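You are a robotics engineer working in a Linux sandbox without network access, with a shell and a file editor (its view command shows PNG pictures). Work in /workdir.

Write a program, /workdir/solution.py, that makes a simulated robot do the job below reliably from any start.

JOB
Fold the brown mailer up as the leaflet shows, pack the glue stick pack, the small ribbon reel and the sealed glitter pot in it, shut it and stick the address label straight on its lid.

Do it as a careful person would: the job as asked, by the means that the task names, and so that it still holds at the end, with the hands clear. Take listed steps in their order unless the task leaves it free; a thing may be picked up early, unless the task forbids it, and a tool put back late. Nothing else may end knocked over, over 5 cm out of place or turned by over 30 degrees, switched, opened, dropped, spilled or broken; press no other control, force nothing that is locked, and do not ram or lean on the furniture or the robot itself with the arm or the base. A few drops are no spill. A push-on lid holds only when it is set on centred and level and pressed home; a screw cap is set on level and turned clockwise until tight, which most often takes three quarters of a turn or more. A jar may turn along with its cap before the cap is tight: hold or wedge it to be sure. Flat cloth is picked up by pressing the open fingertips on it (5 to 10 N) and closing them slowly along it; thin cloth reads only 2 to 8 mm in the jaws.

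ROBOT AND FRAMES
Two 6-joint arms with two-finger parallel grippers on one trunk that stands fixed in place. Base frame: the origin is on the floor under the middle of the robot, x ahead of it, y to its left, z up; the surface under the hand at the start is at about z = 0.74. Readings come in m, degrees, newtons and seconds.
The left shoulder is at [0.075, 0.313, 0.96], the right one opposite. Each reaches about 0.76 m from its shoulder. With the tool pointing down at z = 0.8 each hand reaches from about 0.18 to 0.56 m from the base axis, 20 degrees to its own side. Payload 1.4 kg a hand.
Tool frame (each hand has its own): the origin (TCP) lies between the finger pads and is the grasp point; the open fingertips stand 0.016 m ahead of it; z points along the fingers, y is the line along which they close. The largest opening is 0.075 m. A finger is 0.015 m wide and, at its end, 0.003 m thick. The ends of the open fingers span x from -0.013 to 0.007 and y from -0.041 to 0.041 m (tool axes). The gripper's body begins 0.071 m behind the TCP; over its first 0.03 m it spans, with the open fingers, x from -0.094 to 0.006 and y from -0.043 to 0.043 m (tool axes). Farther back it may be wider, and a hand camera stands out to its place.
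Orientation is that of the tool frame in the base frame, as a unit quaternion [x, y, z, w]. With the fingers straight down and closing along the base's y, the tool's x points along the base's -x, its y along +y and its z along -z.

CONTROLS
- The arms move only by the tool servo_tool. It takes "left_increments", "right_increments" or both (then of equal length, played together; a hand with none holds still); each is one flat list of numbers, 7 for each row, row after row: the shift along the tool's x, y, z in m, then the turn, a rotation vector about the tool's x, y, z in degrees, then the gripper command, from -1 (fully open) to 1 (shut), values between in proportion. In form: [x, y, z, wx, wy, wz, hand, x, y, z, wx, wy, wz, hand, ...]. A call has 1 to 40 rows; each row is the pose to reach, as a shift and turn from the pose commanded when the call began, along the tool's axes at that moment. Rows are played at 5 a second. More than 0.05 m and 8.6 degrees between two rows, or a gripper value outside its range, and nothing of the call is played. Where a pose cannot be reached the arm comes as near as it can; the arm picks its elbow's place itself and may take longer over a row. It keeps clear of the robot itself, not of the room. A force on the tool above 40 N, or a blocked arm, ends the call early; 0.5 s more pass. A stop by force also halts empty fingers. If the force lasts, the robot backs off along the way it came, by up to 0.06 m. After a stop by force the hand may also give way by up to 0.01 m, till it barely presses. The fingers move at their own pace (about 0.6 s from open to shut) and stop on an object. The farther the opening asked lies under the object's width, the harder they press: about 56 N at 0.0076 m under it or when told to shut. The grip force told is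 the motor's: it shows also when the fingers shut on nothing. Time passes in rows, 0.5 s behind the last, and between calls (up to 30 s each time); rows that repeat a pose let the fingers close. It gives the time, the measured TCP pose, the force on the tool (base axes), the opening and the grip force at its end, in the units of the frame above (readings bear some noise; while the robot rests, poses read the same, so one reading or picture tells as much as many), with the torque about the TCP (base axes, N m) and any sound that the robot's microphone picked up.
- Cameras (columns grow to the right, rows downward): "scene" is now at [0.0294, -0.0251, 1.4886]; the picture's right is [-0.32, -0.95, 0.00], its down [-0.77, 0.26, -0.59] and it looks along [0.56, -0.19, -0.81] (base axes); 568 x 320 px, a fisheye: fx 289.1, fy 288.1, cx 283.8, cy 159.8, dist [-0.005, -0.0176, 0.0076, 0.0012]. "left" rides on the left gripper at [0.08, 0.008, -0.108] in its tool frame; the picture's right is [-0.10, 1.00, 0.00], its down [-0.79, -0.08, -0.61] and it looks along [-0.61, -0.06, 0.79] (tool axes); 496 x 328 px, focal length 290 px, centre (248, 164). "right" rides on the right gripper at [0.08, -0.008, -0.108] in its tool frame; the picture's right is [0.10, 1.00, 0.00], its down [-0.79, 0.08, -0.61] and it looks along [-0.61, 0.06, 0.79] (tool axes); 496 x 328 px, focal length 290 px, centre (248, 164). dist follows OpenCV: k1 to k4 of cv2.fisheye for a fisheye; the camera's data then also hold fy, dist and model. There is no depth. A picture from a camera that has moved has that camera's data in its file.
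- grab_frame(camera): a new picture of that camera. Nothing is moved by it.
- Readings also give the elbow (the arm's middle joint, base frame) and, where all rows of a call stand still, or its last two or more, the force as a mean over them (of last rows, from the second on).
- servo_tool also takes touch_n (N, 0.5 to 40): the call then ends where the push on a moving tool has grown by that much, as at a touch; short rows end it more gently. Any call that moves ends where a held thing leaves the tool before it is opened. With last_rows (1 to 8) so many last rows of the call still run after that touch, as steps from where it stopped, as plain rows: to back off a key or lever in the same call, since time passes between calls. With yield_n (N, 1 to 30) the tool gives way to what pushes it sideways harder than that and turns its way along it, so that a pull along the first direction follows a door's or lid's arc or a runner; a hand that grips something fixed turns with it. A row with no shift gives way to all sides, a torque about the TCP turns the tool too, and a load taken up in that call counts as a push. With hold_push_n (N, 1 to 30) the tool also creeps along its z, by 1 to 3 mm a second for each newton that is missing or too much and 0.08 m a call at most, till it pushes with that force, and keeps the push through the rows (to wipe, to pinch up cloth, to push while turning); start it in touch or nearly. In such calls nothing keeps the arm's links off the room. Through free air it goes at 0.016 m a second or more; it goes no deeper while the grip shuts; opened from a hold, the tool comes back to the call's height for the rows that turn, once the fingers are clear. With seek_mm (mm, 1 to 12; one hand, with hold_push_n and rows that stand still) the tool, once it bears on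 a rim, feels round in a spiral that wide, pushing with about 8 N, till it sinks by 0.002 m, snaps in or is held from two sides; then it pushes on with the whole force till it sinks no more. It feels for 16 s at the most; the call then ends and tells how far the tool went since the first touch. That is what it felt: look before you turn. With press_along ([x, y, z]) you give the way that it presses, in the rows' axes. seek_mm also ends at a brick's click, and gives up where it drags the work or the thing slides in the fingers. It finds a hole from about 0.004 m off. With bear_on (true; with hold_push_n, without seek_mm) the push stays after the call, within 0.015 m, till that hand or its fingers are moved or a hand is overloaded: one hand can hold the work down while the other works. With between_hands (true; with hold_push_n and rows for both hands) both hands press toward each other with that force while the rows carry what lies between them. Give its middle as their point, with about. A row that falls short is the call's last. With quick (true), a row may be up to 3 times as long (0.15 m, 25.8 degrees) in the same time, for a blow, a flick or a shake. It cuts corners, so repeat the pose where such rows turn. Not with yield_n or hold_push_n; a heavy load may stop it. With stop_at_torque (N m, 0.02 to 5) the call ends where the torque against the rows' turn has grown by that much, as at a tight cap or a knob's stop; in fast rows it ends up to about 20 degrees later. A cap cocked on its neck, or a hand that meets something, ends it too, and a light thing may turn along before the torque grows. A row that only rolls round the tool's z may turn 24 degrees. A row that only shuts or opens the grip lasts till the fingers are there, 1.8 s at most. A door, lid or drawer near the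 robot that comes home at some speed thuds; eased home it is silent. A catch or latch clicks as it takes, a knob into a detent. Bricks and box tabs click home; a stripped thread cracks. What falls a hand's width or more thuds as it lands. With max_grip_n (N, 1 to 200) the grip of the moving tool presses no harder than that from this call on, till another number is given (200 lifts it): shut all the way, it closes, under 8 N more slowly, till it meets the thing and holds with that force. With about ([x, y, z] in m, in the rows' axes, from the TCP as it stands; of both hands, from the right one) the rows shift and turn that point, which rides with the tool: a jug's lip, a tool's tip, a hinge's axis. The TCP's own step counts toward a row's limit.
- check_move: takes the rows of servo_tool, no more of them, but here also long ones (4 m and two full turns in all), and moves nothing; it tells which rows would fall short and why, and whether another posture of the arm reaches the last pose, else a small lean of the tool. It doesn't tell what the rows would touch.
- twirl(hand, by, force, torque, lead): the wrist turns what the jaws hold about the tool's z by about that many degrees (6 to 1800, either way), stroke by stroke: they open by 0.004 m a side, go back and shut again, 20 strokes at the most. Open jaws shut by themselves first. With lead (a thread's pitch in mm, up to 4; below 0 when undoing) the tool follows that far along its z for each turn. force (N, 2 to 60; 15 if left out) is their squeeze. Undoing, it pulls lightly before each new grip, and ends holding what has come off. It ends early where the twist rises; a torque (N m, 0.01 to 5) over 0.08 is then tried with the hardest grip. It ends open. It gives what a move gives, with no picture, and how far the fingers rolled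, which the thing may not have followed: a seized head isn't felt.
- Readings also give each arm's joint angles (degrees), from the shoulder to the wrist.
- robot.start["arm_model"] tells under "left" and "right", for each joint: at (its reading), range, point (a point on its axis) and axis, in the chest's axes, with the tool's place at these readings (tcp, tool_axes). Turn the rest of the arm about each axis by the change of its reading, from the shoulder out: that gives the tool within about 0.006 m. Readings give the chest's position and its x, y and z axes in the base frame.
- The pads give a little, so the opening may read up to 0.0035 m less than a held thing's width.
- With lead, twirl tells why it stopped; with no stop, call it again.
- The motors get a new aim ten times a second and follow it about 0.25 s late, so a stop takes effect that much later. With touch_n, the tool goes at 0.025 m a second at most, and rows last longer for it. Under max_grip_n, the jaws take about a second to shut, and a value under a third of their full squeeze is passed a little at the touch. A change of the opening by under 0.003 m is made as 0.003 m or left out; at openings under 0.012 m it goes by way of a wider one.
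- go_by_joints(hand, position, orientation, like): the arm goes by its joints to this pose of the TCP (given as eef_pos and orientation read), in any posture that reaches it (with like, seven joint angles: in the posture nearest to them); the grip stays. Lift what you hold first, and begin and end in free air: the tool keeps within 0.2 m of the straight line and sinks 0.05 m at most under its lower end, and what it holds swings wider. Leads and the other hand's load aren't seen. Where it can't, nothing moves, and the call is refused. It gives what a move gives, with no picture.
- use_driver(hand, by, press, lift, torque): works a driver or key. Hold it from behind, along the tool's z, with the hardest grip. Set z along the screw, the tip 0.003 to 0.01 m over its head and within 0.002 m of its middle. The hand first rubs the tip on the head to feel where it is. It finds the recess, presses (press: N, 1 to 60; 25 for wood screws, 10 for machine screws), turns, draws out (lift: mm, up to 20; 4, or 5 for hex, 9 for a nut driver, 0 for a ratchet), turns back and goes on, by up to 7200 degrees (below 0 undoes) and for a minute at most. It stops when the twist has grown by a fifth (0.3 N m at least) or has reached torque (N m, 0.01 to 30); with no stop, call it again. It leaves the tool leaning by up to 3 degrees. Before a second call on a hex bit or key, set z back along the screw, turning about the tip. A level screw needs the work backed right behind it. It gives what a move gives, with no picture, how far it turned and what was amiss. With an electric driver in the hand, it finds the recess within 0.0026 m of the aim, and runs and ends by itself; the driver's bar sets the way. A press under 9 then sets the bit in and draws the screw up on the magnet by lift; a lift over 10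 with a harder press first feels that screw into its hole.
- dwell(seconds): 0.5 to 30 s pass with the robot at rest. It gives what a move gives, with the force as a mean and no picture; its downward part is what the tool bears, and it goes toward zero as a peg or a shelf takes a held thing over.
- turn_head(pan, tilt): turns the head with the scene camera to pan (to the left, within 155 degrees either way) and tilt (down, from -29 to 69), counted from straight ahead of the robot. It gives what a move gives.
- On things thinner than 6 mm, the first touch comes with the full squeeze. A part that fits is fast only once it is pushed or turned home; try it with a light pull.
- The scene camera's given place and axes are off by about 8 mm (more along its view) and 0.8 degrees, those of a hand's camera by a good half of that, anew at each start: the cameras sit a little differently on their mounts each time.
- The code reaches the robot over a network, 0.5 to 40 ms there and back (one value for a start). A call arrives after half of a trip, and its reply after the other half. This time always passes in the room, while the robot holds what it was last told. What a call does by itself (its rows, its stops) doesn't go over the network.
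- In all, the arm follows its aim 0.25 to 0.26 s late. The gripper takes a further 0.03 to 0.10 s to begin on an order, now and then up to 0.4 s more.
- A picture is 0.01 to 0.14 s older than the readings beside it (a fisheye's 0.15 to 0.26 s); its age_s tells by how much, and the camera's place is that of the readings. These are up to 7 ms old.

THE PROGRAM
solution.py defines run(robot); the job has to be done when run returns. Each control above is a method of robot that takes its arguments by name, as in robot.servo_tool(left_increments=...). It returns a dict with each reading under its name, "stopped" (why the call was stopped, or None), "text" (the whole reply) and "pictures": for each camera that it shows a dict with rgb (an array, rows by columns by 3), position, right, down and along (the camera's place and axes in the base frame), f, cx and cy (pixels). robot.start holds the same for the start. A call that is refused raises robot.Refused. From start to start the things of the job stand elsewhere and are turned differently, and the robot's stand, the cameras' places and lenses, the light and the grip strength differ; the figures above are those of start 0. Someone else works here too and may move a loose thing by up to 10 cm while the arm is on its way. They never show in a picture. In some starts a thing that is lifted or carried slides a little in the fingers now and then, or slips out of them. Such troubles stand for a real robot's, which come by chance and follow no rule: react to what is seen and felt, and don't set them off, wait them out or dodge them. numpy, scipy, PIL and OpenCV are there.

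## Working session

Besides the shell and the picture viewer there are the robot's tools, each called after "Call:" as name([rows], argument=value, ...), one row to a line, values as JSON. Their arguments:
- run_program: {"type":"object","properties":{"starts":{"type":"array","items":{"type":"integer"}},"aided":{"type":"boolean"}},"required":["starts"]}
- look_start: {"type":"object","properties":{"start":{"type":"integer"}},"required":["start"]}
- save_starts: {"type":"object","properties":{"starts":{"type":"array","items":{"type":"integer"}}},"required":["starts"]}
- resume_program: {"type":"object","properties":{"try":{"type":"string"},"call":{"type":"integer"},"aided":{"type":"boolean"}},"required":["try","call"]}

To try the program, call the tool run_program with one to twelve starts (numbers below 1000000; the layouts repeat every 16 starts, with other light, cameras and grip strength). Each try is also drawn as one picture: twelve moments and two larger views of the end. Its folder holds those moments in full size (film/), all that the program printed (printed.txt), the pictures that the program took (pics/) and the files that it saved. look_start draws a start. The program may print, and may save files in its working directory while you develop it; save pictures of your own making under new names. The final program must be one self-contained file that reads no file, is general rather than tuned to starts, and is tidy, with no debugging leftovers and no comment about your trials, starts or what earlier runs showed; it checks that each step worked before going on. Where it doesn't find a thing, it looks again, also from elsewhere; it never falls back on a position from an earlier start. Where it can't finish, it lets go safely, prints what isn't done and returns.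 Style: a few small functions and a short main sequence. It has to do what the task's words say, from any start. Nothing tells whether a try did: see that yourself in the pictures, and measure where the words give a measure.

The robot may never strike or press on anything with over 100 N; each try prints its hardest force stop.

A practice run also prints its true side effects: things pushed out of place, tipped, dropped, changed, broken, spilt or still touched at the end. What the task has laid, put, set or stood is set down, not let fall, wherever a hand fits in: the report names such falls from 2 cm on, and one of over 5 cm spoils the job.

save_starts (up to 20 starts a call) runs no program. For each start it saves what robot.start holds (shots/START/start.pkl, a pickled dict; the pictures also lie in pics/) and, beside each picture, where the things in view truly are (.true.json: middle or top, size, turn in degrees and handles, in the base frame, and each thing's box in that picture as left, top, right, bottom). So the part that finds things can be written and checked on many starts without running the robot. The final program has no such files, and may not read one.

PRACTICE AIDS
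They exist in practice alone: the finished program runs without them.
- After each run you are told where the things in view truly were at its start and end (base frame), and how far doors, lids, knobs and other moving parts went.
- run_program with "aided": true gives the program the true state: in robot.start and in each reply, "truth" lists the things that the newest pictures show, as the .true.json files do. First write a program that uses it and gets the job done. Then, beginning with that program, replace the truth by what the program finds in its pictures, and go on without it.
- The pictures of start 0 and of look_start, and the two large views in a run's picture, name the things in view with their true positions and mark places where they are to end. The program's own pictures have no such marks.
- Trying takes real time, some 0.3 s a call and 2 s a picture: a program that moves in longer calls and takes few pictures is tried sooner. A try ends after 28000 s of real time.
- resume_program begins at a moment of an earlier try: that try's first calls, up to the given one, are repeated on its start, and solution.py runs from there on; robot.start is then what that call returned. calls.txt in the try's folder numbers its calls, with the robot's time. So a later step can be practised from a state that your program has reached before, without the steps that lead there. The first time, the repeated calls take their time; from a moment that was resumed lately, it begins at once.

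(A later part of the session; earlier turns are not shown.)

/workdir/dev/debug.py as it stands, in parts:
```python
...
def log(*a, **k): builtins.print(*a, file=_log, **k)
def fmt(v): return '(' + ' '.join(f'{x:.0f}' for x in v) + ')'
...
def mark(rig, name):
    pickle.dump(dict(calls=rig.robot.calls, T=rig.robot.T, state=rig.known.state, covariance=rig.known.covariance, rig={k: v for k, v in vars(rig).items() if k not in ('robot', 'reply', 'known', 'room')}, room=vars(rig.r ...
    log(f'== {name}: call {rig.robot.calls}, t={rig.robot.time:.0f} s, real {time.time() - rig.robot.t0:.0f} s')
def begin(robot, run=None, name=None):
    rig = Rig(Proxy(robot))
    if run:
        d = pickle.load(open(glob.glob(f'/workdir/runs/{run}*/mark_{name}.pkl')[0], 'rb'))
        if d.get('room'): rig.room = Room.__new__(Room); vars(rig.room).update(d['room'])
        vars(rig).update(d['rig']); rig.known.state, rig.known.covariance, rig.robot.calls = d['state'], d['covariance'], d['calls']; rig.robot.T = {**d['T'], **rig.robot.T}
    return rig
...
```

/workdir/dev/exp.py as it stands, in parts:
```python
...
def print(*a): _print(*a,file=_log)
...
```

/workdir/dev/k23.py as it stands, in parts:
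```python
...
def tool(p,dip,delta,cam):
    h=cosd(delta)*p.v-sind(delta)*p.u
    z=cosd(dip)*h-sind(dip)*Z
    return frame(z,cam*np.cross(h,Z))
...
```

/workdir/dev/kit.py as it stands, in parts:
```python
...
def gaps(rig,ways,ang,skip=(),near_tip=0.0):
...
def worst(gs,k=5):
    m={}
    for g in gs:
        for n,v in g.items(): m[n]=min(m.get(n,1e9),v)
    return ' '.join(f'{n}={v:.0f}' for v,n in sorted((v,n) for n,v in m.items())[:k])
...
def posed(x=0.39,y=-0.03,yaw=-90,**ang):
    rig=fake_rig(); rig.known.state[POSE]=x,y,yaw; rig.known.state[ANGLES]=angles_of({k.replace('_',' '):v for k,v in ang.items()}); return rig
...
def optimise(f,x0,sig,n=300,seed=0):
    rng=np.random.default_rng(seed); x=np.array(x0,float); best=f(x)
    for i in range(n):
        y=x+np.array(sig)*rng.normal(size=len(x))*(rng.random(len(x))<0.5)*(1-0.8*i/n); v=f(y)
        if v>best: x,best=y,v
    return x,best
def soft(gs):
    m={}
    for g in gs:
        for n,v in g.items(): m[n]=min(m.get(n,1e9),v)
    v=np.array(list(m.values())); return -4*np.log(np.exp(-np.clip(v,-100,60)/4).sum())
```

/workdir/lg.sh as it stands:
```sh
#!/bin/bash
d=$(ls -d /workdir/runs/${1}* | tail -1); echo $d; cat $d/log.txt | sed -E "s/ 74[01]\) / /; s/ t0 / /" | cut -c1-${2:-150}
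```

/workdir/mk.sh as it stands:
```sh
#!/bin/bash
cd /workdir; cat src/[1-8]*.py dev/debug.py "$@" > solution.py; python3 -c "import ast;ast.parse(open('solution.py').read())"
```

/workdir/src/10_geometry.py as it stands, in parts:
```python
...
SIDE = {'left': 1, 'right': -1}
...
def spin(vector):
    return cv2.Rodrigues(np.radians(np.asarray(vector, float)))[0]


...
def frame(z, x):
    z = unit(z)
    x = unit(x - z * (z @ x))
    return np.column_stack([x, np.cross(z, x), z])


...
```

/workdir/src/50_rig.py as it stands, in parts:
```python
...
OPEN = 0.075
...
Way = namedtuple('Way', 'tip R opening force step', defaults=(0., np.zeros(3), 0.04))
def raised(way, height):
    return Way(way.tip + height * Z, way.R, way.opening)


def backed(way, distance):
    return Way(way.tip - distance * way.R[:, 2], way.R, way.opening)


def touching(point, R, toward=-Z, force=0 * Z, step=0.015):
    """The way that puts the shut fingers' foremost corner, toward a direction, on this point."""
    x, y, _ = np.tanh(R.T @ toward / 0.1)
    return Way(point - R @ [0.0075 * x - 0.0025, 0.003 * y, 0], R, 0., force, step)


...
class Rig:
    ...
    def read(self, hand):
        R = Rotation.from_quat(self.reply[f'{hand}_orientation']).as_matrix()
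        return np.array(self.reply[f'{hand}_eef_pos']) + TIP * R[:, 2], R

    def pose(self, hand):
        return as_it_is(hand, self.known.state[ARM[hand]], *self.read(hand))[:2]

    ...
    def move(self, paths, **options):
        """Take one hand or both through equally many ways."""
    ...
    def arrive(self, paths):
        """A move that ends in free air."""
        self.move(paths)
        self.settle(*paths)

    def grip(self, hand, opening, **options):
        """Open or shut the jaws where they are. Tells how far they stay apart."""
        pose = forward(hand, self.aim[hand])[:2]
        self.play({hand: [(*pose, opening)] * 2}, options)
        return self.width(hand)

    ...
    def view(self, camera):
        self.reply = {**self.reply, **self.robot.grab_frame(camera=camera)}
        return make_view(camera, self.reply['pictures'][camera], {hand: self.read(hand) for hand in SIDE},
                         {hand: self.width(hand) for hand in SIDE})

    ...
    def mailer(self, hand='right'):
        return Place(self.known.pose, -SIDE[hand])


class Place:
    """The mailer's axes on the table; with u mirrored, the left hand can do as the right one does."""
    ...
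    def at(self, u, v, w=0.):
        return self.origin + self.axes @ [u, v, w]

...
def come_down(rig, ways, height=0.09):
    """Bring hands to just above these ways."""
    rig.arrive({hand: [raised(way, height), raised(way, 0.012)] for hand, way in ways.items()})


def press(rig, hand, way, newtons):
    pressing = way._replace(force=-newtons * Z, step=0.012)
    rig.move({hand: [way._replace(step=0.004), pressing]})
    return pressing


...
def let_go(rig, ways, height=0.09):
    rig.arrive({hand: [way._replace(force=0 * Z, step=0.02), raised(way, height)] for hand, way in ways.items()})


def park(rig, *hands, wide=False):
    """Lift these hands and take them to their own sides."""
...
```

Call:
resume_program(try="084_start9", call=306, aided=true)

```text
start 9: the program ran to its end; ended at 693 s after 15 calls; force stops 0; side effects: none; picture: runs/085_start9/film.png
truly, at the start (base frame, m): brown mailer middle [0.428, 0.02, 0.741], turned -122.0 degrees; glue stick pack middle [0.567, 0.437, 0.757], turned -169.0 degrees; brown mailer inside top [0.431, 0.018, 0.743], turned -122.0 degrees; small ribbon reel middle [0.495, 0.286, 0.764], turned 36.0 degrees; sealed glitter pot middle [0.448, 0.405, 0.765], turned 146.0 degrees; address label middle [0.488, -0.289, 0.815], turned -122.0 degrees; label feeder middle [0.527, -0.314, 0.777], turned -122.0 degrees; brown mailer right inner wall middle [0.336, -0.128, 0.741], turned to -0.0 degrees (shut 90.0, open 0.0); brown mailer right wall top middle [0.351, -0.103, 0.741], turned to -0.0 degrees (shut 90.0, open 0.0); order parts board middle [0.49, 0.346, 0.746], turned -90.0 degrees; brown mailer right back ear middle [0.436, -0.112, 0.741], turned to 0.0 degrees (shut 90.0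, open 0.0); brown mailer right outer wall middle [0.367, -0.078, 0.741], turned to -0.0 degrees (shut 90.0, open 0.0); brown mailer right lid wing middle [0.509, -0.144, 0.741], turned to 0.0 degrees (shut 90.0, open 0.0); brown mailer right front ear middle [0.306, -0.031, 0.741], turned to -0.0 degrees (shut 90.0, open 0.0)
truly, at the end (base frame, m): glue stick pack middle [0.567, 0.437, 0.757], turned -169.0 degrees; small ribbon reel middle [0.495, 0.286, 0.764], turned 36.0 degrees; sealed glitter pot middle [0.448, 0.405, 0.765], turned 146.0 degrees; address label middle [0.474, -0.299, 0.815], turned -114.0 degrees; brown mailer right wall top middle [0.39, -0.106, 0.795], turned to 85.9 degrees (shut 90.0, open 0.0); brown mailer right outer wall middle [0.39, -0.11, 0.768], turned to 89.5 degrees (shut 90.0, open 0.0); brown mailer right lid wing middle [0.391, -0.098, 0.773], turned to 91.0 degrees (shut 90.0, open 0.0); label feeder middle [0.516, -0.317, 0.777], turned -114.0 degrees; brown mailer front wall middle [0.338, -0.021, 0.768], turned to 89.3 degrees (shut 90.0, open 0.0); brown mailer tuck flap middle [0.341, -0.021, 0.767], turned to 88.0 degrees (shut 90.0, open 0.0); brown mailer lid middle [0.39, -0.021, 0.792], turned to 91.5 degrees (shut 90.0, open 0.0); brown mailer back wall middle [0.441, -0.021, 0.768], turned to 91.2 degrees (shut 90.0, open 0.0); order parts board middle [0.49, 0.346, 0.746], turned -90.0 degrees; brown mailer left wall top middle [0.389, 0.064, 0.794], turned to 94.0 degrees (shut 90.0, open 0.0)
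truly, parts that move: brown mailer right inner wall turns from 90 (shut) to 0 (open) degrees: -0 at the start, -0 to 93.3 on the way, 93.3 at the end; brown mailer right wall top turns from 90 (shut) to 0 (open) degrees: -0 at the start, -0 to 86 on the way, 85.9 at the end; brown mailer right back ear turns from 90 (shut) to 0 (open) degrees: 0 at the start, 0 to 0 on the way, 0 at the end; brown mailer right outer wall turns from 90 (shut) to 0 (open) degrees: -0 at the start, -0 to 89.5 on the way, 89.5 at the end; brown mailer right lid wing turns from 90 (shut) to 0 (open) degrees: 0 at the start, 0 to 91 on the way, 91 at the end; brown mailer right front ear turns from 90 (shut) to 0 (open) degrees: -0 at the start, -0 to -0 on the way, -0 at the end; brown mailer left wall top turns from 90 (shut) to 0 (open) degrees: 94.8 at the start, 94 to 94.8 on the way, 94 at the end; brown mailer left lid wing turns from 90 (shut) to 0 (open) degrees: 91.1 at the start, 91.1 to 91.1 on the way, 91.1 at the end
```

```bash
cd /workdir && ./lg.sh; cat dev/mont.py; ls runs/085*/ runs/085*/pics
```

```text
/workdir/runs/085_start9
307 arrive: r(261 38 140) e(-0 1 1) F(-1 -4 -2) w74 | (390 -21 -90 back=91 flap=88 front=89 LbackE=89 LfrontE=89 Linner=85 Louter=90 Ltop=94 Lwing=91 
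309 arrive: r(250 13 117) e(-2 -1 2) F(1 0 2) w74 | (390 -21 -90 
311 arrive: r(250 11 106) e(1 2 -2) F(-0 0 1) w74 | (390 -21 -90 
313 arrive: r(278 -150 192) e(-1 0 2) F(1 -2 -1) w74 | (390 -21 -90 
314 arrive: l(-454 168 106) e(3 1 -1) F(0 -4 -1) w75 | (390 -21 -90 
316 arrive: l(-311 98 116) e(-4 3 2) F(-1 3 -0) w75 | (390 -21 -90 
318 arrive: l(-425 47 115) e(0 -1 -0) F(-0 3 0) w75 | (390 -21 -90 
320 arrive: l(-539 -181 210) e(2 -2 -0) F(-2 2 0) w75 | (390 -21 -90 
import sys,cv2,numpy as np,glob
# usage: mont.py run cols scale [patterns...]
run=sorted(glob.glob(f'/workdir/runs/{sys.argv[1]}*'))[-1]; cols=int(sys.argv[2]); sc=float(sys.argv[3])
fs=[]
for p in sys.argv[4:] or ['']: fs+=sorted(f for f in glob.glob(f'{run}/pics/*{p}*.png') if p or '/000_' not in f)
ims=[]
for f in fs:
    im=cv2.imread(f)
    if 'scene' in f: im=im[:,110:458] 
    else: im=im[::-1,::-1]
    im=np.clip(255*(im/255.)**0.7,0,255).astype(np.uint8)
    im=cv2.resize(im,None,fx=sc,fy=sc,interpolation=cv2.INTER_CUBIC)
    cv2.putText(im,f.split('/')[-1][:-4],(3,14),0,0.5,(0,255,255),1); ims.append(im)
H=max(i.shape[0] for i in ims)
rows=[np.hstack([np.pad(i,((0,H-i.shape[0]),(0,2),(0,0))) for i in ims[k:k+cols]]) for k in range(0,len(ims),cols)]
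W=max(r.shape[1] for r in rows)
cv2.imwrite('/workdir/v/a.png',np.vstack([np.pad(r,((0,2),(0,W-r.shape[1]),(0,0))) for r in rows])); print(len(ims),[f.split('/')[-1][:-4] for f in fs])
runs/085_start9/:
calls.txt
film
film.png
log.txt
pics
printed.txt
solution.py
view0308.pkl
view0310.pkl
view0312.pkl
view0315.pkl
view0317.pkl
view0319.pkl
view0321.pkl

runs/085_start9/pics:
375_scene.json
375_scene.png
377_right.json
377_right.png
379_right.json
379_right.png
381_right.json
381_right.png
384_left.json
384_left.png
386_left.json
386_left.png
388_left.json
388_left.png
390_scene.json
390_scene.png
```

```bash
cd /workdir && python3 dev/mont.py 085 3 1.2 right left
```

```text
6 ['377_right', '379_right', '381_right', '384_left', '386_left', '388_left']
```

View /workdir/v/a.png

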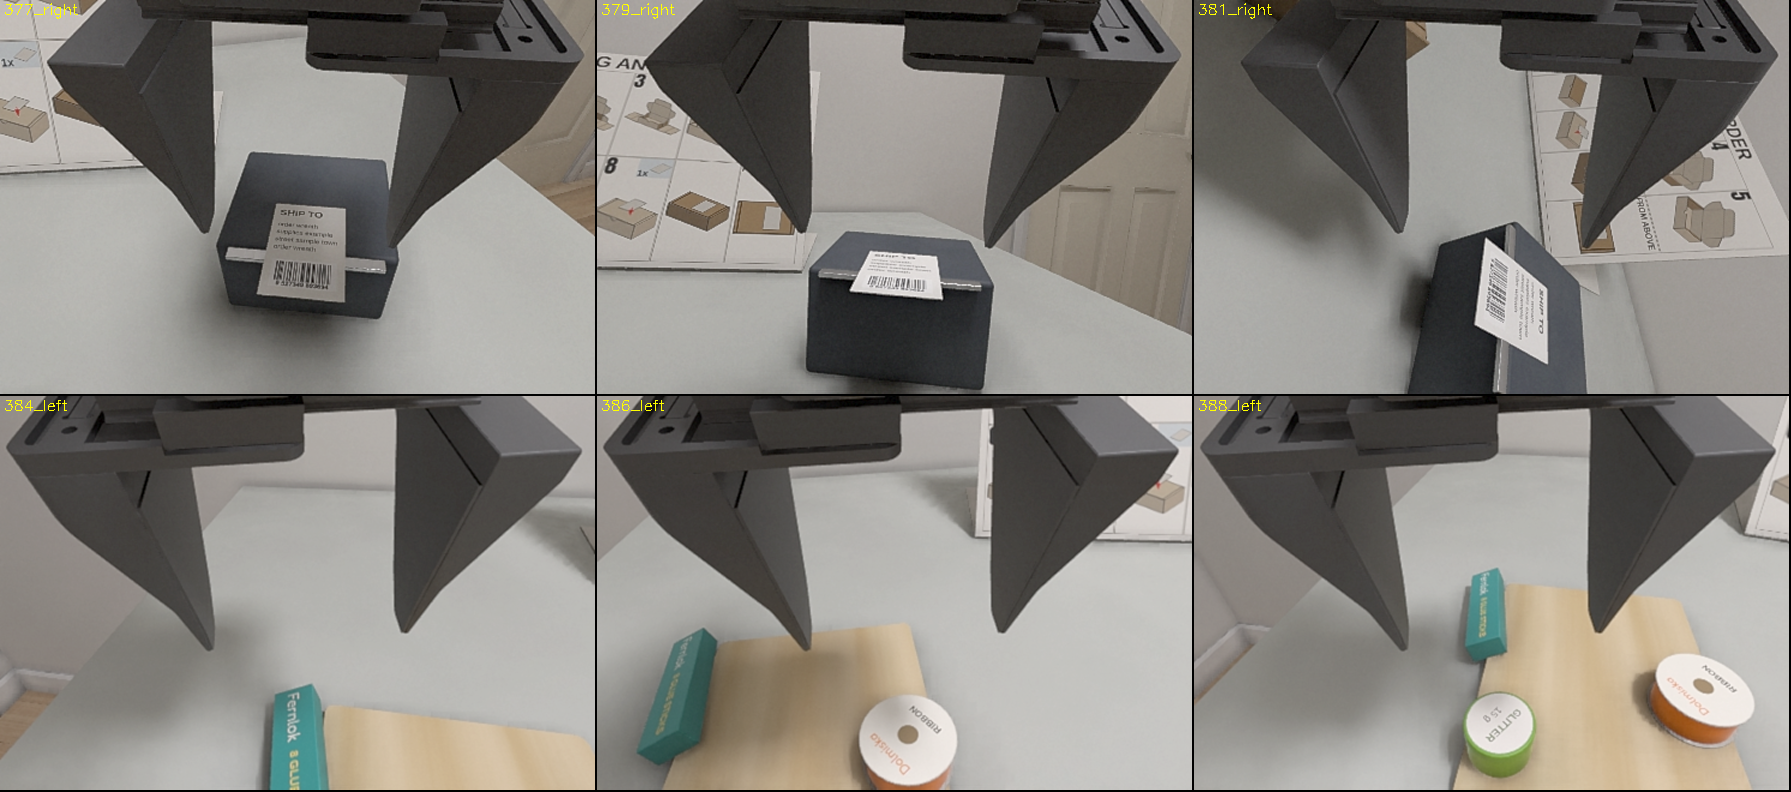

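```bash
cd /workdir && cat > dev/lab.py <<'E'
def pincer(place, dip, swing):
    return spin(-dip * place.u) @ spin(swing * Z) @ frame(place.v, -place.u)
def show(rig, txt=''):
    l = rig.robot.T['address label']; tip, R = rig.pose('right')
    log('   label', txt, 'address label' in rig.robot.seen, fmt(np.array(l['centre']) * 1000), l['yaw'], 't', l['tilt'], l['size'], l['foot_top_z'], 'tip', fmt(tip * 1000), 'rel', fmt(R.T @ (l['centre'] - tip) * 1000))
E
cat > dev/r25.py <<'E'
def test(robot):
    rig = begin(robot, '084', 'shut')
    T = rig.robot.T
    l = T['address label']; p = Place([*l['centre'][:2], l['yaw']])
    off = np.r_[rig.known.pose[:2] - T['brown mailer']['centre'][:2], 0]
    log(off)
    R = pincer(p, 25, 25)
    w = Way(p.at(0.004, -0.0235, 0.074) + off, R, 0.03, step=0.01)
    side = Way(p.at(-0.10, -0.02, 0.12), p.tool(-50, -10, 270), OPEN)
    b = backed(w, 0.04)
    rig.arrive({'right': [raised(b, 0.05)._replace(step=0.04), b]}); rig.view('right'); show(rig)
    rig.arrive({'right': [w]}); rig.view('right'); show(rig)
    rig.grip('right', 0); rig.view('right'); show(rig)
    for h in 0.01, 0.025, 0.05:
        rig.move({'right': [Way(w.tip + h * Z - 0.2 * h * p.v, R, 0., step=0.005)]}); rig.view('right'); show(rig)
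    m = rig.mailer()
    rig.arrive({'right': [Way(m.at(0.02, -0.0235, 0.125), pincer(m, 25, 25), 0., step=0.02)]}); rig.view('right'); show(rig)
    rig.view('scene')
    mark(rig, 'peeled')
E
./mk.sh dev/lab.py dev/r25.py
```

```text
(no output)
```

Call:
resume_program(try="084_start9", call=306, aided=true)

```text
start 9: the program ran to its end; ended at 688 s after 15 calls; force stops 0; side effects: order label is still touched; picture: runs/086_start9/film.png
truly, at the start (base frame, m): brown mailer middle [0.428, 0.02, 0.741], turned -122.0 degrees; glue stick pack middle [0.567, 0.437, 0.757], turned -169.0 degrees; brown mailer inside top [0.431, 0.018, 0.743], turned -122.0 degrees; small ribbon reel middle [0.495, 0.286, 0.764], turned 36.0 degrees; sealed glitter pot middle [0.448, 0.405, 0.765], turned 146.0 degrees; address label middle [0.488, -0.289, 0.815], turned -122.0 degrees; label feeder middle [0.527, -0.314, 0.777], turned -122.0 degrees; brown mailer right inner wall middle [0.336, -0.128, 0.741], turned to -0.0 degrees (shut 90.0, open 0.0); brown mailer right wall top middle [0.351, -0.103, 0.741], turned to -0.0 degrees (shut 90.0, open 0.0); order parts board middle [0.49, 0.346, 0.746], turned -90.0 degrees; brown mailer right back ear middle [0.436, -0.112, 0.741], turned to 0.0 degrees (shut 90.0, open 0.0); brown mailer right outer wall middle [0.367, -0.078, 0.741], turned to -0.0 degrees (shut 90.0, open 0.0); brown mailer right lid wing middle [0.509, -0.144, 0.741], turned to 0.0 degrees (shut 90.0, open 0.0); brown mailer right front ear middle [0.306, -0.031, 0.741], turned to -0.0 degrees (shut 90.0, open 0.0)
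truly, at the end (base frame, m): glue stick pack middle [0.567, 0.437, 0.757], turned -169.0 degrees; small ribbon reel middle [0.495, 0.286, 0.764], turned 36.0 degrees; sealed glitter pot middle [0.448, 0.405, 0.765], turned 146.0 degrees; address label middle [0.387, -0.04, 0.862], turned -90.0 degrees; brown mailer lid middle [0.39, -0.021, 0.792], turned to 91.5 degrees (shut 90.0, open 0.0); brown mailer right wall top middle [0.39, -0.106, 0.795], turned to 85.9 degrees (shut 90.0, open 0.0); brown mailer front wall middle [0.338, -0.021, 0.768], turned to 89.3 degrees (shut 90.0, open 0.0); brown mailer tuck flap middle [0.341, -0.021, 0.767], turned to 88.0 degrees (shut 90.0, open 0.0); brown mailer right lid wing middle [0.391, -0.098, 0.773], turned to 91.0 degrees (shut 90.0, open 0.0); brown mailer right inner wall middle [0.39, -0.102, 0.769], turned to 93.3 degrees (shut 90.0, open 0.0); brown mailer right outer wall middle [0.39, -0.11, 0.768], turned to 89.5 degrees (shut 90.0, open 0.0); brown mailer back wall middle [0.441, -0.021, 0.768], turned to 91.2 degrees (shut 90.0, open 0.0); brown mailer left wall top middle [0.389, 0.064, 0.794], turned to 94.0 degrees (shut 90.0, open 0.0); brown mailer left lid wing middle [0.39, 0.056, 0.773], turned to 91.1 degrees (shut 90.0, open 0.0); brown mailer left outer wall middle [0.389, 0.068, 0.768], turned to 89.5 degrees (shut 90.0, open 0.0); order parts board middle [0.49, 0.346, 0.746], turned -90.0 degrees
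truly, parts that move: brown mailer right inner wall turns from 90 (shut) to 0 (open) degrees: -0 at the start, -0 to 93.3 on the way, 93.3 at the end; brown mailer right wall top turns from 90 (shut) to 0 (open) degrees: -0 at the start, -0 to 85.9 on the way, 85.9 at the end; brown mailer right back ear turns from 90 (shut) to 0 (open) degrees: 0 at the start, 0 to 0 on the way, 0 at the end; brown mailer right outer wall turns from 90 (shut) to 0 (open) degrees: -0 at the start, -0 to 89.5 on the way, 89.5 at the end; brown mailer right lid wing turns from 90 (shut) to 0 (open) degrees: 0 at the start, 0 to 91 on the way, 91 at the end; brown mailer right front ear turns from 90 (shut) to 0 (open) degrees: -0 at the start, -0 to -0 on the way, -0 at the end; brown mailer left wall top turns from 90 (shut) to 0 (open) degrees: 94 at the start, 94 to 94 on the way, 94 at the end; brown mailer left outer wall turns from 90 (shut) to 0 (open) degrees: 89.5 at the start, 89.5 to 89.5 on the way, 89.5 at the end
```

```bash
cd /workdir && ./lg.sh 0 200; python3 dev/mont.py 086 4 0.9 right
```

```text
/workdir/runs/086_start9
[0. 0. 0.]
307 arrive: r(272 23 85) e(-2 -1 -4) F(1 -0 1) w30 | (390 -21 -90 back=91 flap=88 front=89 LbackE=89 LfrontE=89 Linner=85 Louter=90 Ltop=94 Lwing=91 lid=92 RbackE=89 RfrontE=89 Rinner=93 Router=90 Rto
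   label  True (474 -299 815) -114.0 t 0 [0.05, 0.075, 0.0] [0.815, 0.816] tip (423 -293 825) rel (-7 13 50)
309 arrive: r(272 65 82) e(0 4 8) F(1 -0 -1) w30 | (390 -21 -90 
   label  True (474 -299 817) -114.0 t 0 [0.05, 0.075, 0.0] [0.815, 0.818] tip (465 -293 822) rel (-6 -0 10)
311 grip r(272 62 77) F(0 -1 1) w0.3/50N | (390 -21 -90 
   label  True (475 -299 821) -114.0 t 3 [0.05, 0.075, 0.0] [0.815, 0.827] tip (463 -292 817) rel (-6 9 10)
313 test: r(271 59 83) e(-0 -0 -1) F(-0 1 -2) w0 | (390 -21 -90 
   label  True (471 -297 824) -114.0 t 13 [0.05, 0.075, 0.0] [0.815, 0.834] tip (459 -292 823) rel (-5 6 10)
315 test: r(270 55 98) e(-1 -2 -1) F(-1 0 -1) w0 | (390 -21 -90 
   label  True (465 -295 832) -114.0 t 27 [0.05, 0.075, 0.0] [0.815, 0.848] tip (455 -290 838) rel (-5 -0 11)
317 test: r(267 50 124) e(-1 -1 -0) F(0 -1 -2) w0 | (390 -21 -90 
   label  True (460 -293 856) -114.0 t 29 [0.05, 0.075, 0.0] [0.838, 0.874] tip (451 -287 864) rel (-7 -2 11)
319 arrive: r(19 -24 129) e(-1 -1 4) F(2 0 1) w0 | (390 -21 -90 
   label  True (387 -40 862) -90.0 t 29 [0.05, 0.075, 0.0] [0.844, 0.88] tip (376 -40 869) rel (-6 -2 12)
== peeled: call 321, t=0 s, real 63 s
7 ['378_right', '380_right', '382_right', '384_right', '386_right', '388_right', '390_right']
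```

View /workdir/v/a.png

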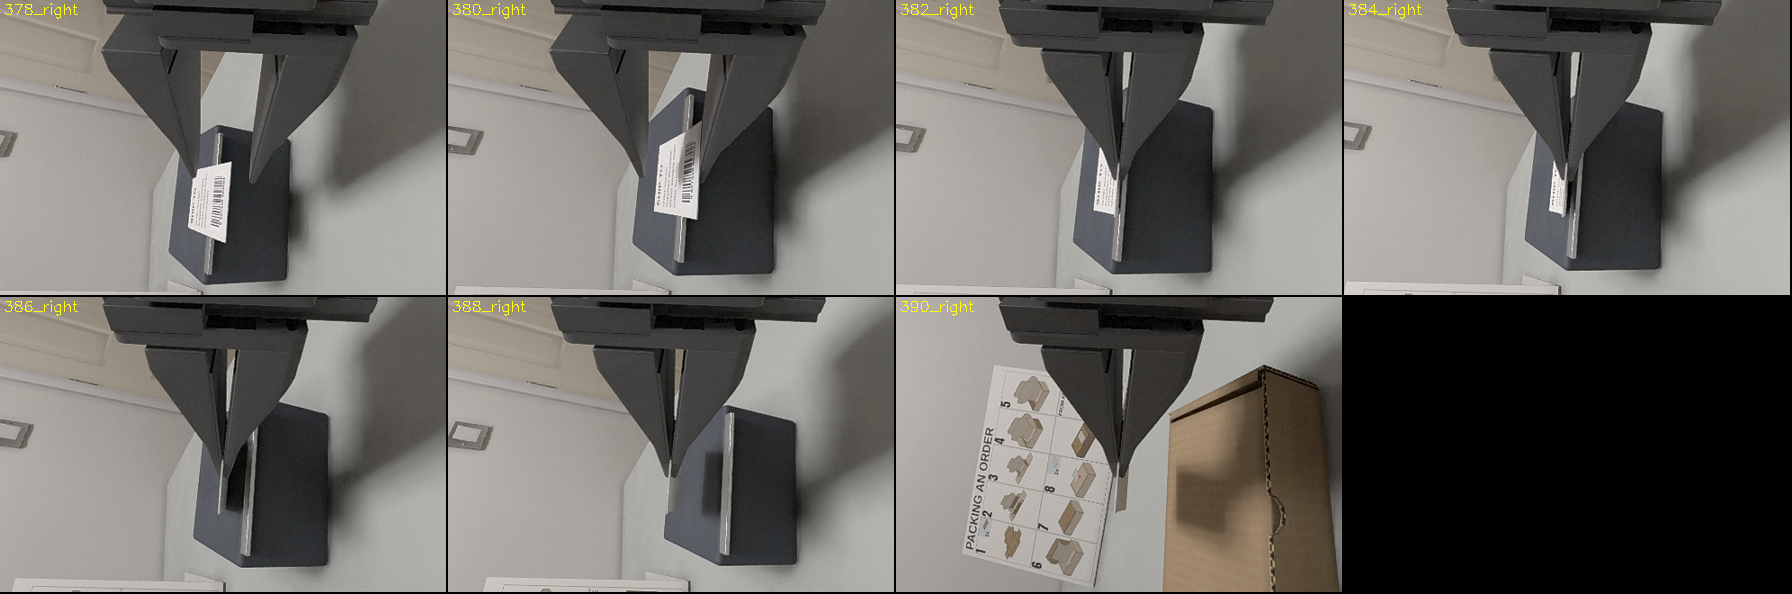

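```bash
cd /workdir && cat > dev/r26.py <<'E'
def test(robot):
    rig = begin(robot, '086', 'peeled')
    m = rig.mailer(); top = 0.0555
    way = lambda v, h, dip, opening=0.: Way(m.at(0.024, v, top + h) + opening / 2 * spin(-dip * m.u) @ Z, pincer(m, dip, 25), opening, step=0.005)
    for a in (-0.016, 0.04, 28), (-0.016, 0.031, 28), (-0.019, 0.02, 28), (-0.022, 0.01, 28), (-0.0225, 0.005, 28):
        rig.move({'right': [way(*a)]}); rig.view('right'); show(rig)
    hold = touching(m.at(0.02, 0.018, top), m.tool(-30, 0, 270))
    come_down(rig, {'left': hold}); rig.view('left')
    press(rig, 'left', hold, 6); rig.view('left'); show(rig)
    mark(rig, 'laid')
    rig.move({'right': [way(-0.0225, 0.005, 28, 0.014)]}); rig.view('right'); show(rig)
    for v in -0.03, -0.04, -0.06:
        rig.move({'right': [way(v, 0.005, 28, 0.014)]}); rig.view('right'); show(rig)
    let_go(rig, {'left': hold}); rig.view('left'); rig.view('right'); show(rig)
    park(rig, *SIDE); rig.view('scene'); show(rig)
    mark(rig, 'stuck')
E
./mk.sh dev/lab.py dev/r26.py
```

```text
(no output)
```

Call:
resume_program(try="086_start9", call=321, aided=true)

```text
start 9: the program ran to its end; ended at 704 s after 21 calls; force stops 0; side effects: order label is still touched; order box lid is still touched; order box front is still touched; picture: runs/087_start9/film.png
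truly, at the start (base frame, m): brown mailer middle [0.428, 0.02, 0.741], turned -122.0 degrees; glue stick pack middle [0.567, 0.437, 0.757], turned -169.0 degrees; brown mailer inside top [0.431, 0.018, 0.743], turned -122.0 degrees; small ribbon reel middle [0.495, 0.286, 0.764], turned 36.0 degrees; sealed glitter pot middle [0.448, 0.405, 0.765], turned 146.0 degrees; address label middle [0.488, -0.289, 0.815], turned -122.0 degrees; label feeder middle [0.527, -0.314, 0.777], turned -122.0 degrees; brown mailer right inner wall middle [0.336, -0.128, 0.741], turned to -0.0 degrees (shut 90.0, open 0.0); brown mailer right wall top middle [0.351, -0.103, 0.741], turned to -0.0 degrees (shut 90.0, open 0.0); order parts board middle [0.49, 0.346, 0.746], turned -90.0 degrees; brown mailer right back ear middle [0.436, -0.112, 0.741], turned to 0.0 degrees (shut 90.0, open 0.0); brown mailer right outer wall middle [0.367, -0.078, 0.741], turned to -0.0 degrees (shut 90.0, open 0.0); brown mailer right lid wing middle [0.509, -0.144, 0.741], turned to 0.0 degrees (shut 90.0, open 0.0); brown mailer right front ear middle [0.306, -0.031, 0.741], turned to -0.0 degrees (shut 90.0, open 0.0)
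truly, at the end (base frame, m): brown mailer middle [0.39, -0.021, 0.741], turned -90.0 degrees; address label middle [0.391, -0.047, 0.795], turned -90.0 degrees; brown mailer lid middle [0.39, -0.021, 0.792], turned to 91.5 degrees (shut 90.0, open 0.0); brown mailer front wall middle [0.338, -0.021, 0.768], turned to 89.1 degrees (shut 90.0, open 0.0); brown mailer tuck flap middle [0.341, -0.021, 0.767], turned to 88.0 degrees (shut 90.0, open 0.0); brown mailer back wall middle [0.441, -0.021, 0.768], turned to 91.2 degrees (shut 90.0, open 0.0); brown mailer right wall top middle [0.39, -0.106, 0.795], turned to 86.0 degrees (shut 90.0, open 0.0); brown mailer right lid wing middle [0.391, -0.098, 0.773], turned to 91.0 degrees (shut 90.0, open 0.0); brown mailer right inner wall middle [0.39, -0.102, 0.769], turned to 93.2 degrees (shut 90.0, open 0.0); brown mailer right outer wall middle [0.39, -0.11, 0.768], turned to 89.5 degrees (shut 90.0, open 0.0); brown mailer left lid wing middle [0.39, 0.056, 0.773], turned to 91.1 degrees (shut 90.0, open 0.0); brown mailer left wall top middle [0.389, 0.064, 0.794], turned to 94.0 degrees (shut 90.0, open 0.0); brown mailer left inner wall middle [0.389, 0.06, 0.768], turned to 85.2 degrees (shut 90.0, open 0.0); brown mailer left outer wall middle [0.389, 0.068, 0.768], turned to 89.5 degrees (shut 90.0, open 0.0); label feeder middle [0.516, -0.317, 0.777], turned -114.0 degrees; order parts board middle [0.49, 0.346, 0.746], turned -90.0 degrees
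truly, parts that move: brown mailer right inner wall turns from 90 (shut) to 0 (open) degrees: -0 at the start, -0 to 93.3 on the way, 93.2 at the end; brown mailer right wall top turns from 90 (shut) to 0 (open) degrees: -0 at the start, -0 to 86 on the way, 86 at the end; brown mailer right back ear turns from 90 (shut) to 0 (open) degrees: 0 at the start, 0 to 0 on the way, 0 at the end; brown mailer right outer wall turns from 90 (shut) to 0 (open) degrees: -0 at the start, -0 to 89.5 on the way, 89.5 at the end; brown mailer right lid wing turns from 90 (shut) to 0 (open) degrees: 0 at the start, 0 to 91 on the way, 91 at the end; brown mailer right front ear turns from 90 (shut) to 0 (open) degrees: -0 at the start, -0 to -0 on the way, -0 at the end; brown mailer left wall top turns from 90 (shut) to 0 (open) degrees: 94 at the start, 94 to 94 on the way, 94 at the end; brown mailer left outer wall turns from 90 (shut) to 0 (open) degrees: 89.5 at the start, 89.5 to 89.5 on the way, 89.5 at the end
```

```bash
cd /workdir && ./lg.sh 0 200; python3 dev/mont.py 087 4 0.9 right left
```

```text
/workdir/runs/087_start9
322 test: r(26 -16 90) e(2 -0 -6) F(-1 -1 -2) w0 | (390 -21 -90 back=91 flap=88 front=89 LbackE=89 LfrontE=89 Linner=85 Louter=90 Ltop=94 Lwing=91 lid=92 RbackE=89 RfrontE=89 Rinner=93 Router=90 Rtop=
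   label  True (393 -47 821) -90.0 t 33 [0.05, 0.075, 0.0] [0.801, 0.841] tip (384 -47 830) rel (-5 -3 11)
324 test: r(27 -17 79) e(3 -1 -7) F(0 0 1) w0 | (390 -21 -90 
   label  True (394 -47 813) -90.0 t 28 [0.05, 0.075, 0.0] [0.795, 0.831] tip (383 -48 819) rel (-5 -0 12)
326 test: r(25 -19 70) e(1 -0 -5) F(-0 1 1) w0 | (390 -21 -90 
   label  True (394 -47 809) -90.0 t 19 [0.05, 0.075, 0.0] [0.795, 0.822] tip (381 -46 810) rel (-6 5 11)
328 test: r(26 -22 60) e(2 0 -6) F(-0 0 2) w0 | (390 -21 -90 
   label  True (393 -47 803) -90.0 t 6 [0.05, 0.075, 0.0] [0.795, 0.811] tip (378 -46 800) rel (-5 10 10)
330 test: r(26 -22 56) e(2 0 -4) F(1 -0 1) w0 | (390 -21 -90 
   label  True (393 -47 802) -90.0 t 1 [0.05, 0.075, 0.0] [0.795, 0.808] tip (378 -46 796) rel (-5 12 9)
332 arrive: l(24 19 71) e(1 3 2) F(-1 1 1) w0 | (390 -21 -90 
334 press: l(21 15 54) e(-1 -1 -3) F(2 3 6) w0 | (390 -21 -90 
   label  True (393 -47 801) -90.0 t 3 [0.05, 0.075, 0.0] [0.794, 0.808] tip (378 -46 796) rel (-6 11 10)
== laid: call 335, t=0 s, real 68 s
336 test: r(26 -18 63) e(2 1 -4) F(-0 -1 -2) w14 | (390 -21 -90 
   label  True (394 -47 803) -90.0 t 0 [0.05, 0.075, 0.0] [0.794, 0.811] tip (382 -47 803) rel (-4 6 9)
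338 test: r(27 -28 63) e(3 -1 -4) F(1 0 -1) w14 | (390 -21 -90 
   label  True (392 -47 799) -90.0 t 0 [0.05, 0.075, 0.0] [0.794, 0.804] tip (372 -48 803) rel (-7 6 18)
340 test: r(28 -37 60) e(4 -1 -7) F(-0 -1 -3) w14 | (390 -21 -90 
   label  True (391 -47 795) -90.0 t 0 [0.05, 0.075, 0.0] [0.794, 0.796] tip (363 -49 800) rel (-10 9 25)
   >> right hand out of reach, approached as far as the arm can: row 5 (row 5: the arm would meet the robot's body; short by 0.007 m and 0.0 degrees)
   !! a move ended early: out of reach {'right': [3]}
342 test: r(28 -45 59) e(4 12 -8) F(-2 4 4) w14 | (390 -21 -90 
Traceback (most recent call last):
  File "solution.py", line 1334, in run
    try: test(robot)
         ~~~~^^^^^^^
  File "solution.py", line 1357, in test
    rig.move({'right': [way(v, 0.005, 28, 0.014)]}); rig.view('right'); show(rig)
    ~~~~~~~~^^^^^^^^^^^^^^^^^^^^^^^^^^^^^^^^^^^^^^^
  File "solution.py", line 1294, in _dbg_move
    try: _move(rig, paths, *a, **k)
         ~~~~~^^^^^^^^^^^^^^^^^^^^^
  File "solution.py", line 559, in move
    self.play({hand: rows[hand][first:first + 41] for hand in paths}, options)
    ~~~~~~~~~^^^^^^^^^^^^^^^^^^^^^^^^^^^^^^^^^^^^^^^^^^^^^^^^^^^^^^^^^^^^^^^^^
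  File "solution.py", line 577, in play
    raise (Slip if 'left the tool' in why else Trouble)(f'a move ended early: {why}')
<run_path>.Trouble: a move ended early: out of reach

10 ['394_right', '396_right', '398_right', '400_right', '402_right', '408_right', '410_right', '412_right', '404_left', '406_left']
```

View /workdir/v/a.png

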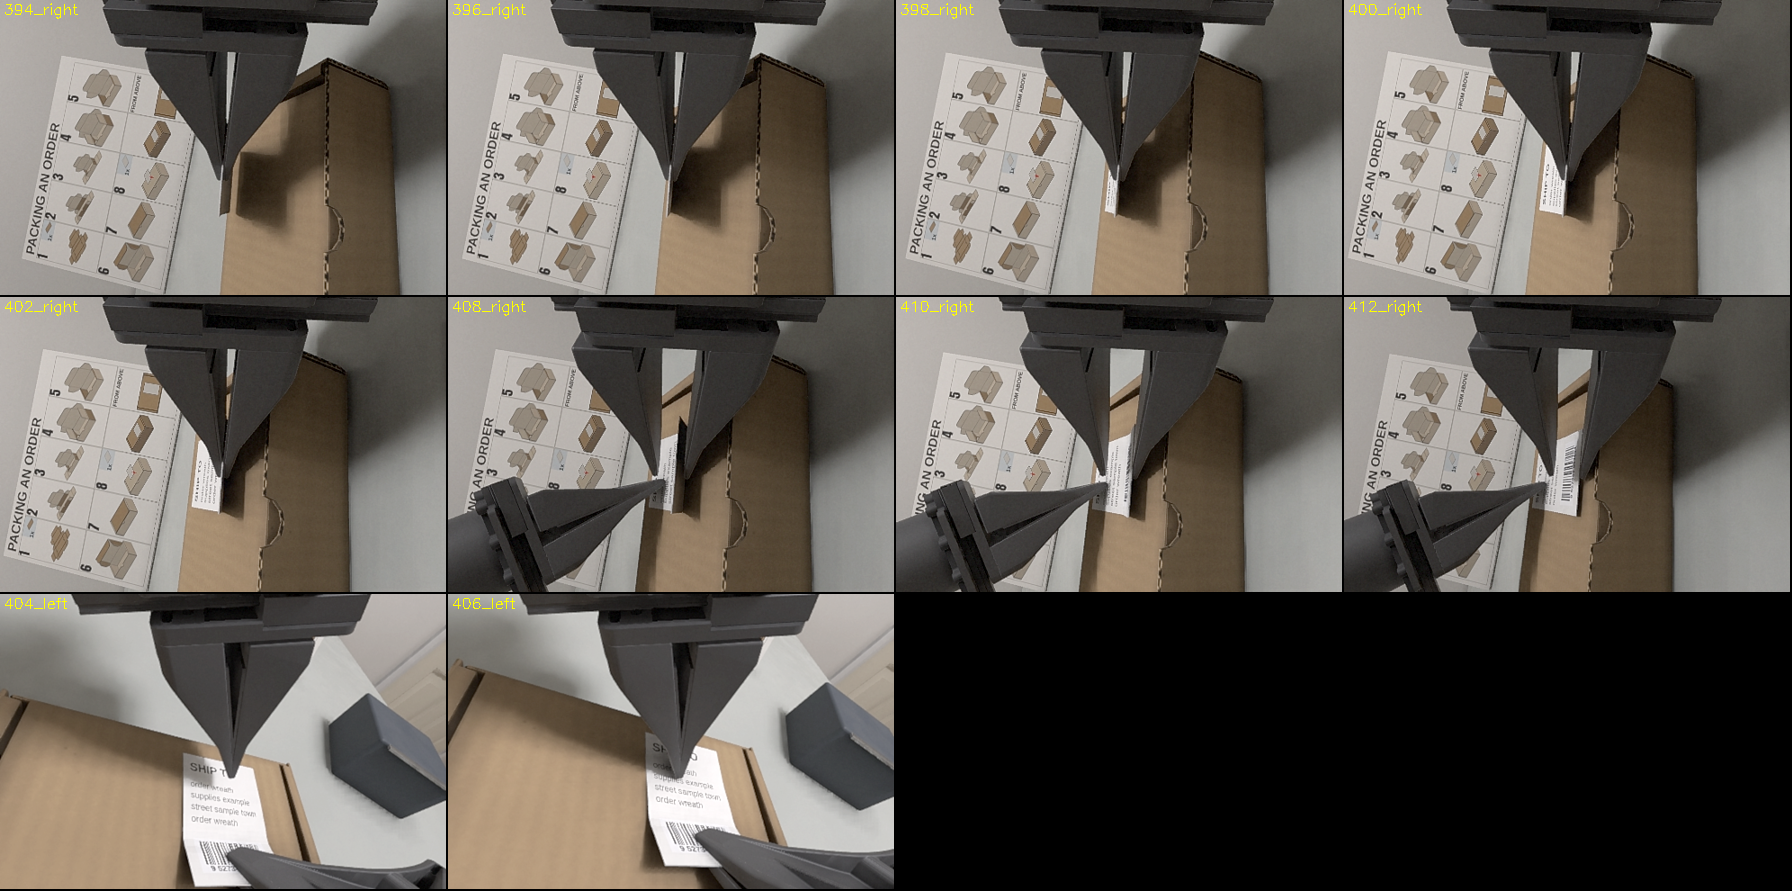

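```bash
cd /workdir
cat dev/kit.py; cat dev/k22.py | head -40
```

```text
exec(open('/workdir/dev/lib.py').read())
DIST=[cv2.distanceTransform(np.uint8(np.pad(PANEL_MAP,200,constant_values=-1)!=k),cv2.DIST_L2,5)/1000 for k in range(len(NAMES))]
def panel_distance(k,P):
    c=np.int32(np.clip(np.round(P[:,:2]*1000+500),0,999))
    return np.hypot(DIST[k][c[:,1],c[:,0]],np.abs(P[:,2]-0.0015))-0.0015
def tiny(n): return n.replace('right ', 'R').replace('left ', 'L').replace(' ear', 'E')
import functools,itertools
@functools.lru_cache(None)
def finger_points(opening):
    """surface points of both fingers, tip frame (mm)"""
    P=[]
    for d in np.arange(0,72,3.):
        t=np.interp(d,(0,20,40,65,72),(3,8,16,27,30)); x0=max(-10-d,-80)
        for x in np.linspace(x0,5,max(3,int((5-x0)/4))):
            tt=t*np.interp(x,(x0,x0+1+0.4*d),(0.5,1))
            for y in np.linspace(0,tt,max(2,int(tt/4))): P+=[(x,s*(y+500*opening),-d) for s in (-1,1)]
    return np.array(P)/1000
def solids(hand,way):
    B=arm_balls(hand,way.tip,way.R,way.opening)[18:]
    F=way.tip+finger_points(way.opening)@way.R.T
    return np.vstack([np.c_[F,np.zeros(len(F))],B]),len(F)
def angles_of(d): return [d.get(n,d.get(n.split(' ',1)[-1] if ' ' in n else n,0)) for n in CREASES]
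def gaps(rig,ways,ang,skip=(),near_tip=0.0):
    g={}; R,t,_=fold(rig.known.pose,angles_of(ang)); S={}
    for h,w in ways.items():
        S[h],nf=solids(h,w); s=S[h]; k=h[0]+':'
        g[k+'joint']=rig.command(h,w)[1]
        g[k+'stand']=1000*np.min(np.hypot(np.maximum(s[:,0]-0.15,0),np.maximum(s[:,2]-0.85,0))-s[:,3])-15
        far=np.linalg.norm(s[:,:3]-w.tip,axis=1)>0.03+w.opening/2
        g[k+'table']=1000*np.min(s[far,2]-s[far,3]-TABLE)
        for n,Q,tt in zip(NAMES,R,t):
            if (h[0],n) in skip: continue
            d=panel_distance(NAMES.index(n),(s[:,:3]-tt)@Q)-s[:,3]
            if n=='base' or abs(Q[2,2])>0.999 and abs(tt[2]-TABLE)<0.004: continue
            g[k+tiny(n)]=1000*d.min()
    if len(S)==2:
        a,b=[np.vstack([x[:-29:9],x[-29:]]) for x in S.values()]; D=np.linalg.norm(a[:,None,:3]-b[None,:,:3],axis=2)-a[:,None,3]-b[None,:,3]; g['hands']=1000*D.min()
        C={h:forward(h,rig.command(h,w)[0]) for h,w in ways.items()}
        g['j5']=1000*np.linalg.norm(C['left'][3][4]-C['right'][3][4])-155
        Bc={h:arm_balls(h,*C[h][:2],0.) for h in ways}
        g['wrists']=1000*min(np.min(np.linalg.norm(Bc[a][-12:,None,:3]-Bc[b][None,18:,:3],axis=2)-Bc[b][None,18:,3]) for a,b in (('left','right'),('right','left')))-75
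    return g
def worst(gs,k=5):
    m={}
    for g in gs:
        for n,v in g.items(): m[n]=min(m.get(n,1e9),v)
    return ' '.join(f'{n}={v:.0f}' for v,n in sorted((v,n) for n,v in m.items())[:k])
def score(gs): return min(min(g.values()) for g in gs)
def draw(rig,ways,ang,views=((-90,0),(0,0),(-90,89)),sc=900,size=(330,330)):
    out=[]; R,t,_=fold(rig.known.pose,angles_of(ang)); c=rig.mailer().at(0,0,0.09)
    for az,el in views:
        f=-np.array([cosd(el)*sind(az),cosd(el)*cosd(az),sind(el)]); r=unit(np.cross(f,Z)); d=np.cross(f,r); im=np.full((*size[::-1],3),255,np.uint8)
        px=lambda P:(np.c_[(P-c)@r,(P-c)@d]*sc+np.array(size)/2).astype(np.int32)
        for n,Q,tt in zip(NAMES,R,t): cv2.polylines(im,[px(PANELS[n].outline@Q.T+tt)],True,(20,90,160),1,cv2.LINE_AA)
        for (h,w),col in zip(ways.items(),((200,0,0),(0,150,0))):
            S=solids(h,w)[0]
            for q,s in zip(px(S[:,:3]),S[:,3]): cv2.circle(im,tuple(int(v) for v in q),int(s*sc),col,1,cv2.LINE_AA)
        out.append(im)
    return out
def posed(x=0.39,y=-0.03,yaw=-90,**ang):
    rig=fake_rig(); rig.known.state[POSE]=x,y,yaw; rig.known.state[ANGLES]=angles_of({k.replace('_',' '):v for k,v in ang.items()}); return rig
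def envelope(rig,hand,way):
    """clearance from things beside the blank: low on the left, feeder on the right"""
    s=solids(hand,way)[0]; m=rig.mailer(); q=(s[:,:3]-m.origin)@m.axes
    return 1000*min(np.min(np.hypot(np.maximum(0.25-q[:,0],0),np.maximum(q[:,2]-0.078,0))-s[:,3]),np.min(np.hypot(np.maximum(q[:,0]+0.22,0),np.maximum(q[:,2]-0.04,0))-s[:,3]))
def intrusion(rig,hand,way,ang,name,side=-1,beyond=0.012):
    """signed clearance (mm) of the finger, but for its tip, from the given side of a panel"""
    R,t,_=fold(rig.known.pose,angles_of(ang)); k=NAMES.index(name); s=solids(hand,way)[0]
    s=s[(np.linalg.norm(s[:,:3]-way.tip,axis=1)>beyond+way.opening/2)&(s[:,3]==0)]; P=(s[:,:3]-t[k])@R[k]
    over=(panel_at(P)==k)&(side*(P[:,2]-0.0015)>-0.02)
    return 1000*np.min(side*(P[over,2]-0.0015)-0.0015,initial=0.05)
def optimise(f,x0,sig,n=300,seed=0):
    rng=np.random.default_rng(seed); x=np.array(x0,float); best=f(x)
    for i in range(n):
        y=x+np.array(sig)*rng.normal(size=len(x))*(rng.random(len(x))<0.5)*(1-0.8*i/n); v=f(y)
        if v>best: x,best=y,v
    return x,best
def soft(gs):
    m={}
    for g in gs:
        for n,v in g.items(): m[n]=min(m.get(n,1e9),v)
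    v=np.array(list(m.values())); return -4*np.log(np.exp(-np.clip(v,-100,60)/4).sum())
exec(open('/workdir/dev/k18.py').read().split('for hand in SIDE')[0])
BOX['wing']=91; hand='right'
for L in 30,38:
 def tilted(mailer, forward): return spin(forward * np.cross(mailer.v, Z)) @ mailer.tool(L, 0, 0)
 for T in (32,-15,290),(32,-5,270),(32,-5,255),(36,-10,310),(32,0,250),(34,-10,270):
  o=[]
  for x,y in (0.41,0.02),(0.39,-0.11):
   rig=posed(x,y,-90,**BOX); m=rig.mailer(hand); mh=rig.mailer(OTHER[hand]); gs=[]
   hold=touching(mh.at(0.087, -0.02, 0.057), mh.tool(*T),force=-21*Z)
   for a,b,p,an in ((45,207),(75,213),(0,0),(-8,55)),((3,161),(43,165),(-1,-1.5),(10,68)),((-46,114),(3,113),(1,-1),(42,75)),((-29,96),(2,110),(6,0),(42,116)),((-40,61),(-16,86),(6,-1.5),(66,116)):
    g=gaps(rig,{hand:astride(m,a,b,p),OTHER[hand]:hold},{**BOX,'lid':an[0],'flap':an[1]}); gs.append({k:v for k,v in g.items() if k[2:] in('joint','stand') or ':' not in k or k in('l:lid','l:flap','l:Lwing')})
   o.append(worst(gs,5))
  print(L,T,' | '.join(o))
```

```bash
cd /workdir && cat > dev/k24.py <<'E'
exec(open('/workdir/dev/kit.py').read())
def tool(m,heading,lean,tilt=0):
    return spin(tilt*m.u)@spin(heading*Z)@m.tool(lean,0,0)
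for lid in -8,-18:
  BOX={'front':89,'back':90,'front ear':89,'back ear':89,'outer':90,'top':90,'inner':90,'wing':91,'lid':lid,'flap':56}
  def ev(u,v,heading,lean,tilt,D,poses=((0.38,-0.13),(0.41,0.02))):
    gs=[]
    for x,y in poses:
        rig=posed(x,y,-90,**BOX); m=rig.mailer(); R=tool(m,heading,lean,tilt)
        for w,op in (0.006,D+0.007),(0.035,D+0.007),(0.066,D):
            gs.append(gaps(rig,{'left':Way(m.at(u,v,w),R,op)},BOX))
    return gs
  for name,D,v in ('reel',0.054,-0.015),('pot',0.04,-0.017):
    for u0 in (-0.025,0.025):
        f=lambda p: soft(ev(p[0]/1000,v,p[1],p[2],0,D))-3*max(0,abs(u0)*1000-p[0]*np.sign(u0))
        x,b=optimise(f,[u0*1000,260,22],[4,12,5],70)
        print(lid,name,x.round(0),worst(ev(x[0]/1000,v,x[1],x[2],0,D),6),flush=True)
  for v in 0.02,0.028:
    f=lambda p: soft(ev(p[0]/1000,v,180,p[1],p[2],0.028))-0.2*abs(p[2])
    x,b=optimise(f,[-5,20,20],[6,6,5],70)
    print(lid,'pack',v,x.round(0),worst(ev(x[0]/1000,v,180,x[1],x[2],0.028),6),flush=True)
E
time python3 dev/k24.py
```

```text
-8 reel [-25. 297.  43.] l:front=-1 l:Linner=16 l:Ltop=17 l:LfrontE=20 l:flap=20 l:joint=21
-8 reel [ 26. 242.  45.] l:front=-1 l:table=17 l:Rinner=17 l:Rtop=17 l:RfrontE=20 l:flap=23
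-8 pot [-25. 294.  42.] l:front=-1 l:Linner=20 l:Ltop=21 l:flap=24 l:LfrontE=24 l:stand=26
-8 pot [ 25. 248.  37.] l:front=-1 l:flap=16 l:Rinner=18 l:Rtop=19 l:RfrontE=22 l:Router=24
-8 pack 0.02 [ 5. 21. 22.] l:front=3 l:flap=5 l:back=10 l:lid=12 l:Rwing=17 l:Lwing=22
-8 pack 0.028 [ 3. 30. 26.] l:back=2 l:lid=5 l:flap=5 l:front=6 l:Lwing=15 l:table=18
-18 reel [-25. 273.  24.] l:Lwing=2 l:Linner=4 l:Ltop=5 l:front=5 l:LfrontE=7 l:Louter=9
-18 reel [ 26. 230.  41.] l:front=-1 l:Rinner=20 l:Rtop=21 l:RfrontE=23 l:Router=26 l:Linner=30
-18 pot [-25. 271.  23.] l:front=6 l:Lwing=7 l:Linner=9 l:Ltop=9 l:LfrontE=13 l:Louter=15
-18 pot [ 25. 270.  23.] l:front=7 l:Rwing=7 l:Rinner=9 l:Rtop=10 l:RfrontE=12 l:Router=14
-18 pack 0.02 [ 3. 20. 18.] l:front=6 l:lid=9 l:back=9 l:flap=13 l:Rwing=19 l:Lwing=25
-18 pack 0.028 [-9. 16. 21.] l:back=2 l:lid=4 l:front=10 l:flap=14 l:Rwing=22 l:table=25
real	0m16.366s
user	0m16.074s
sys	0m0.198s
```

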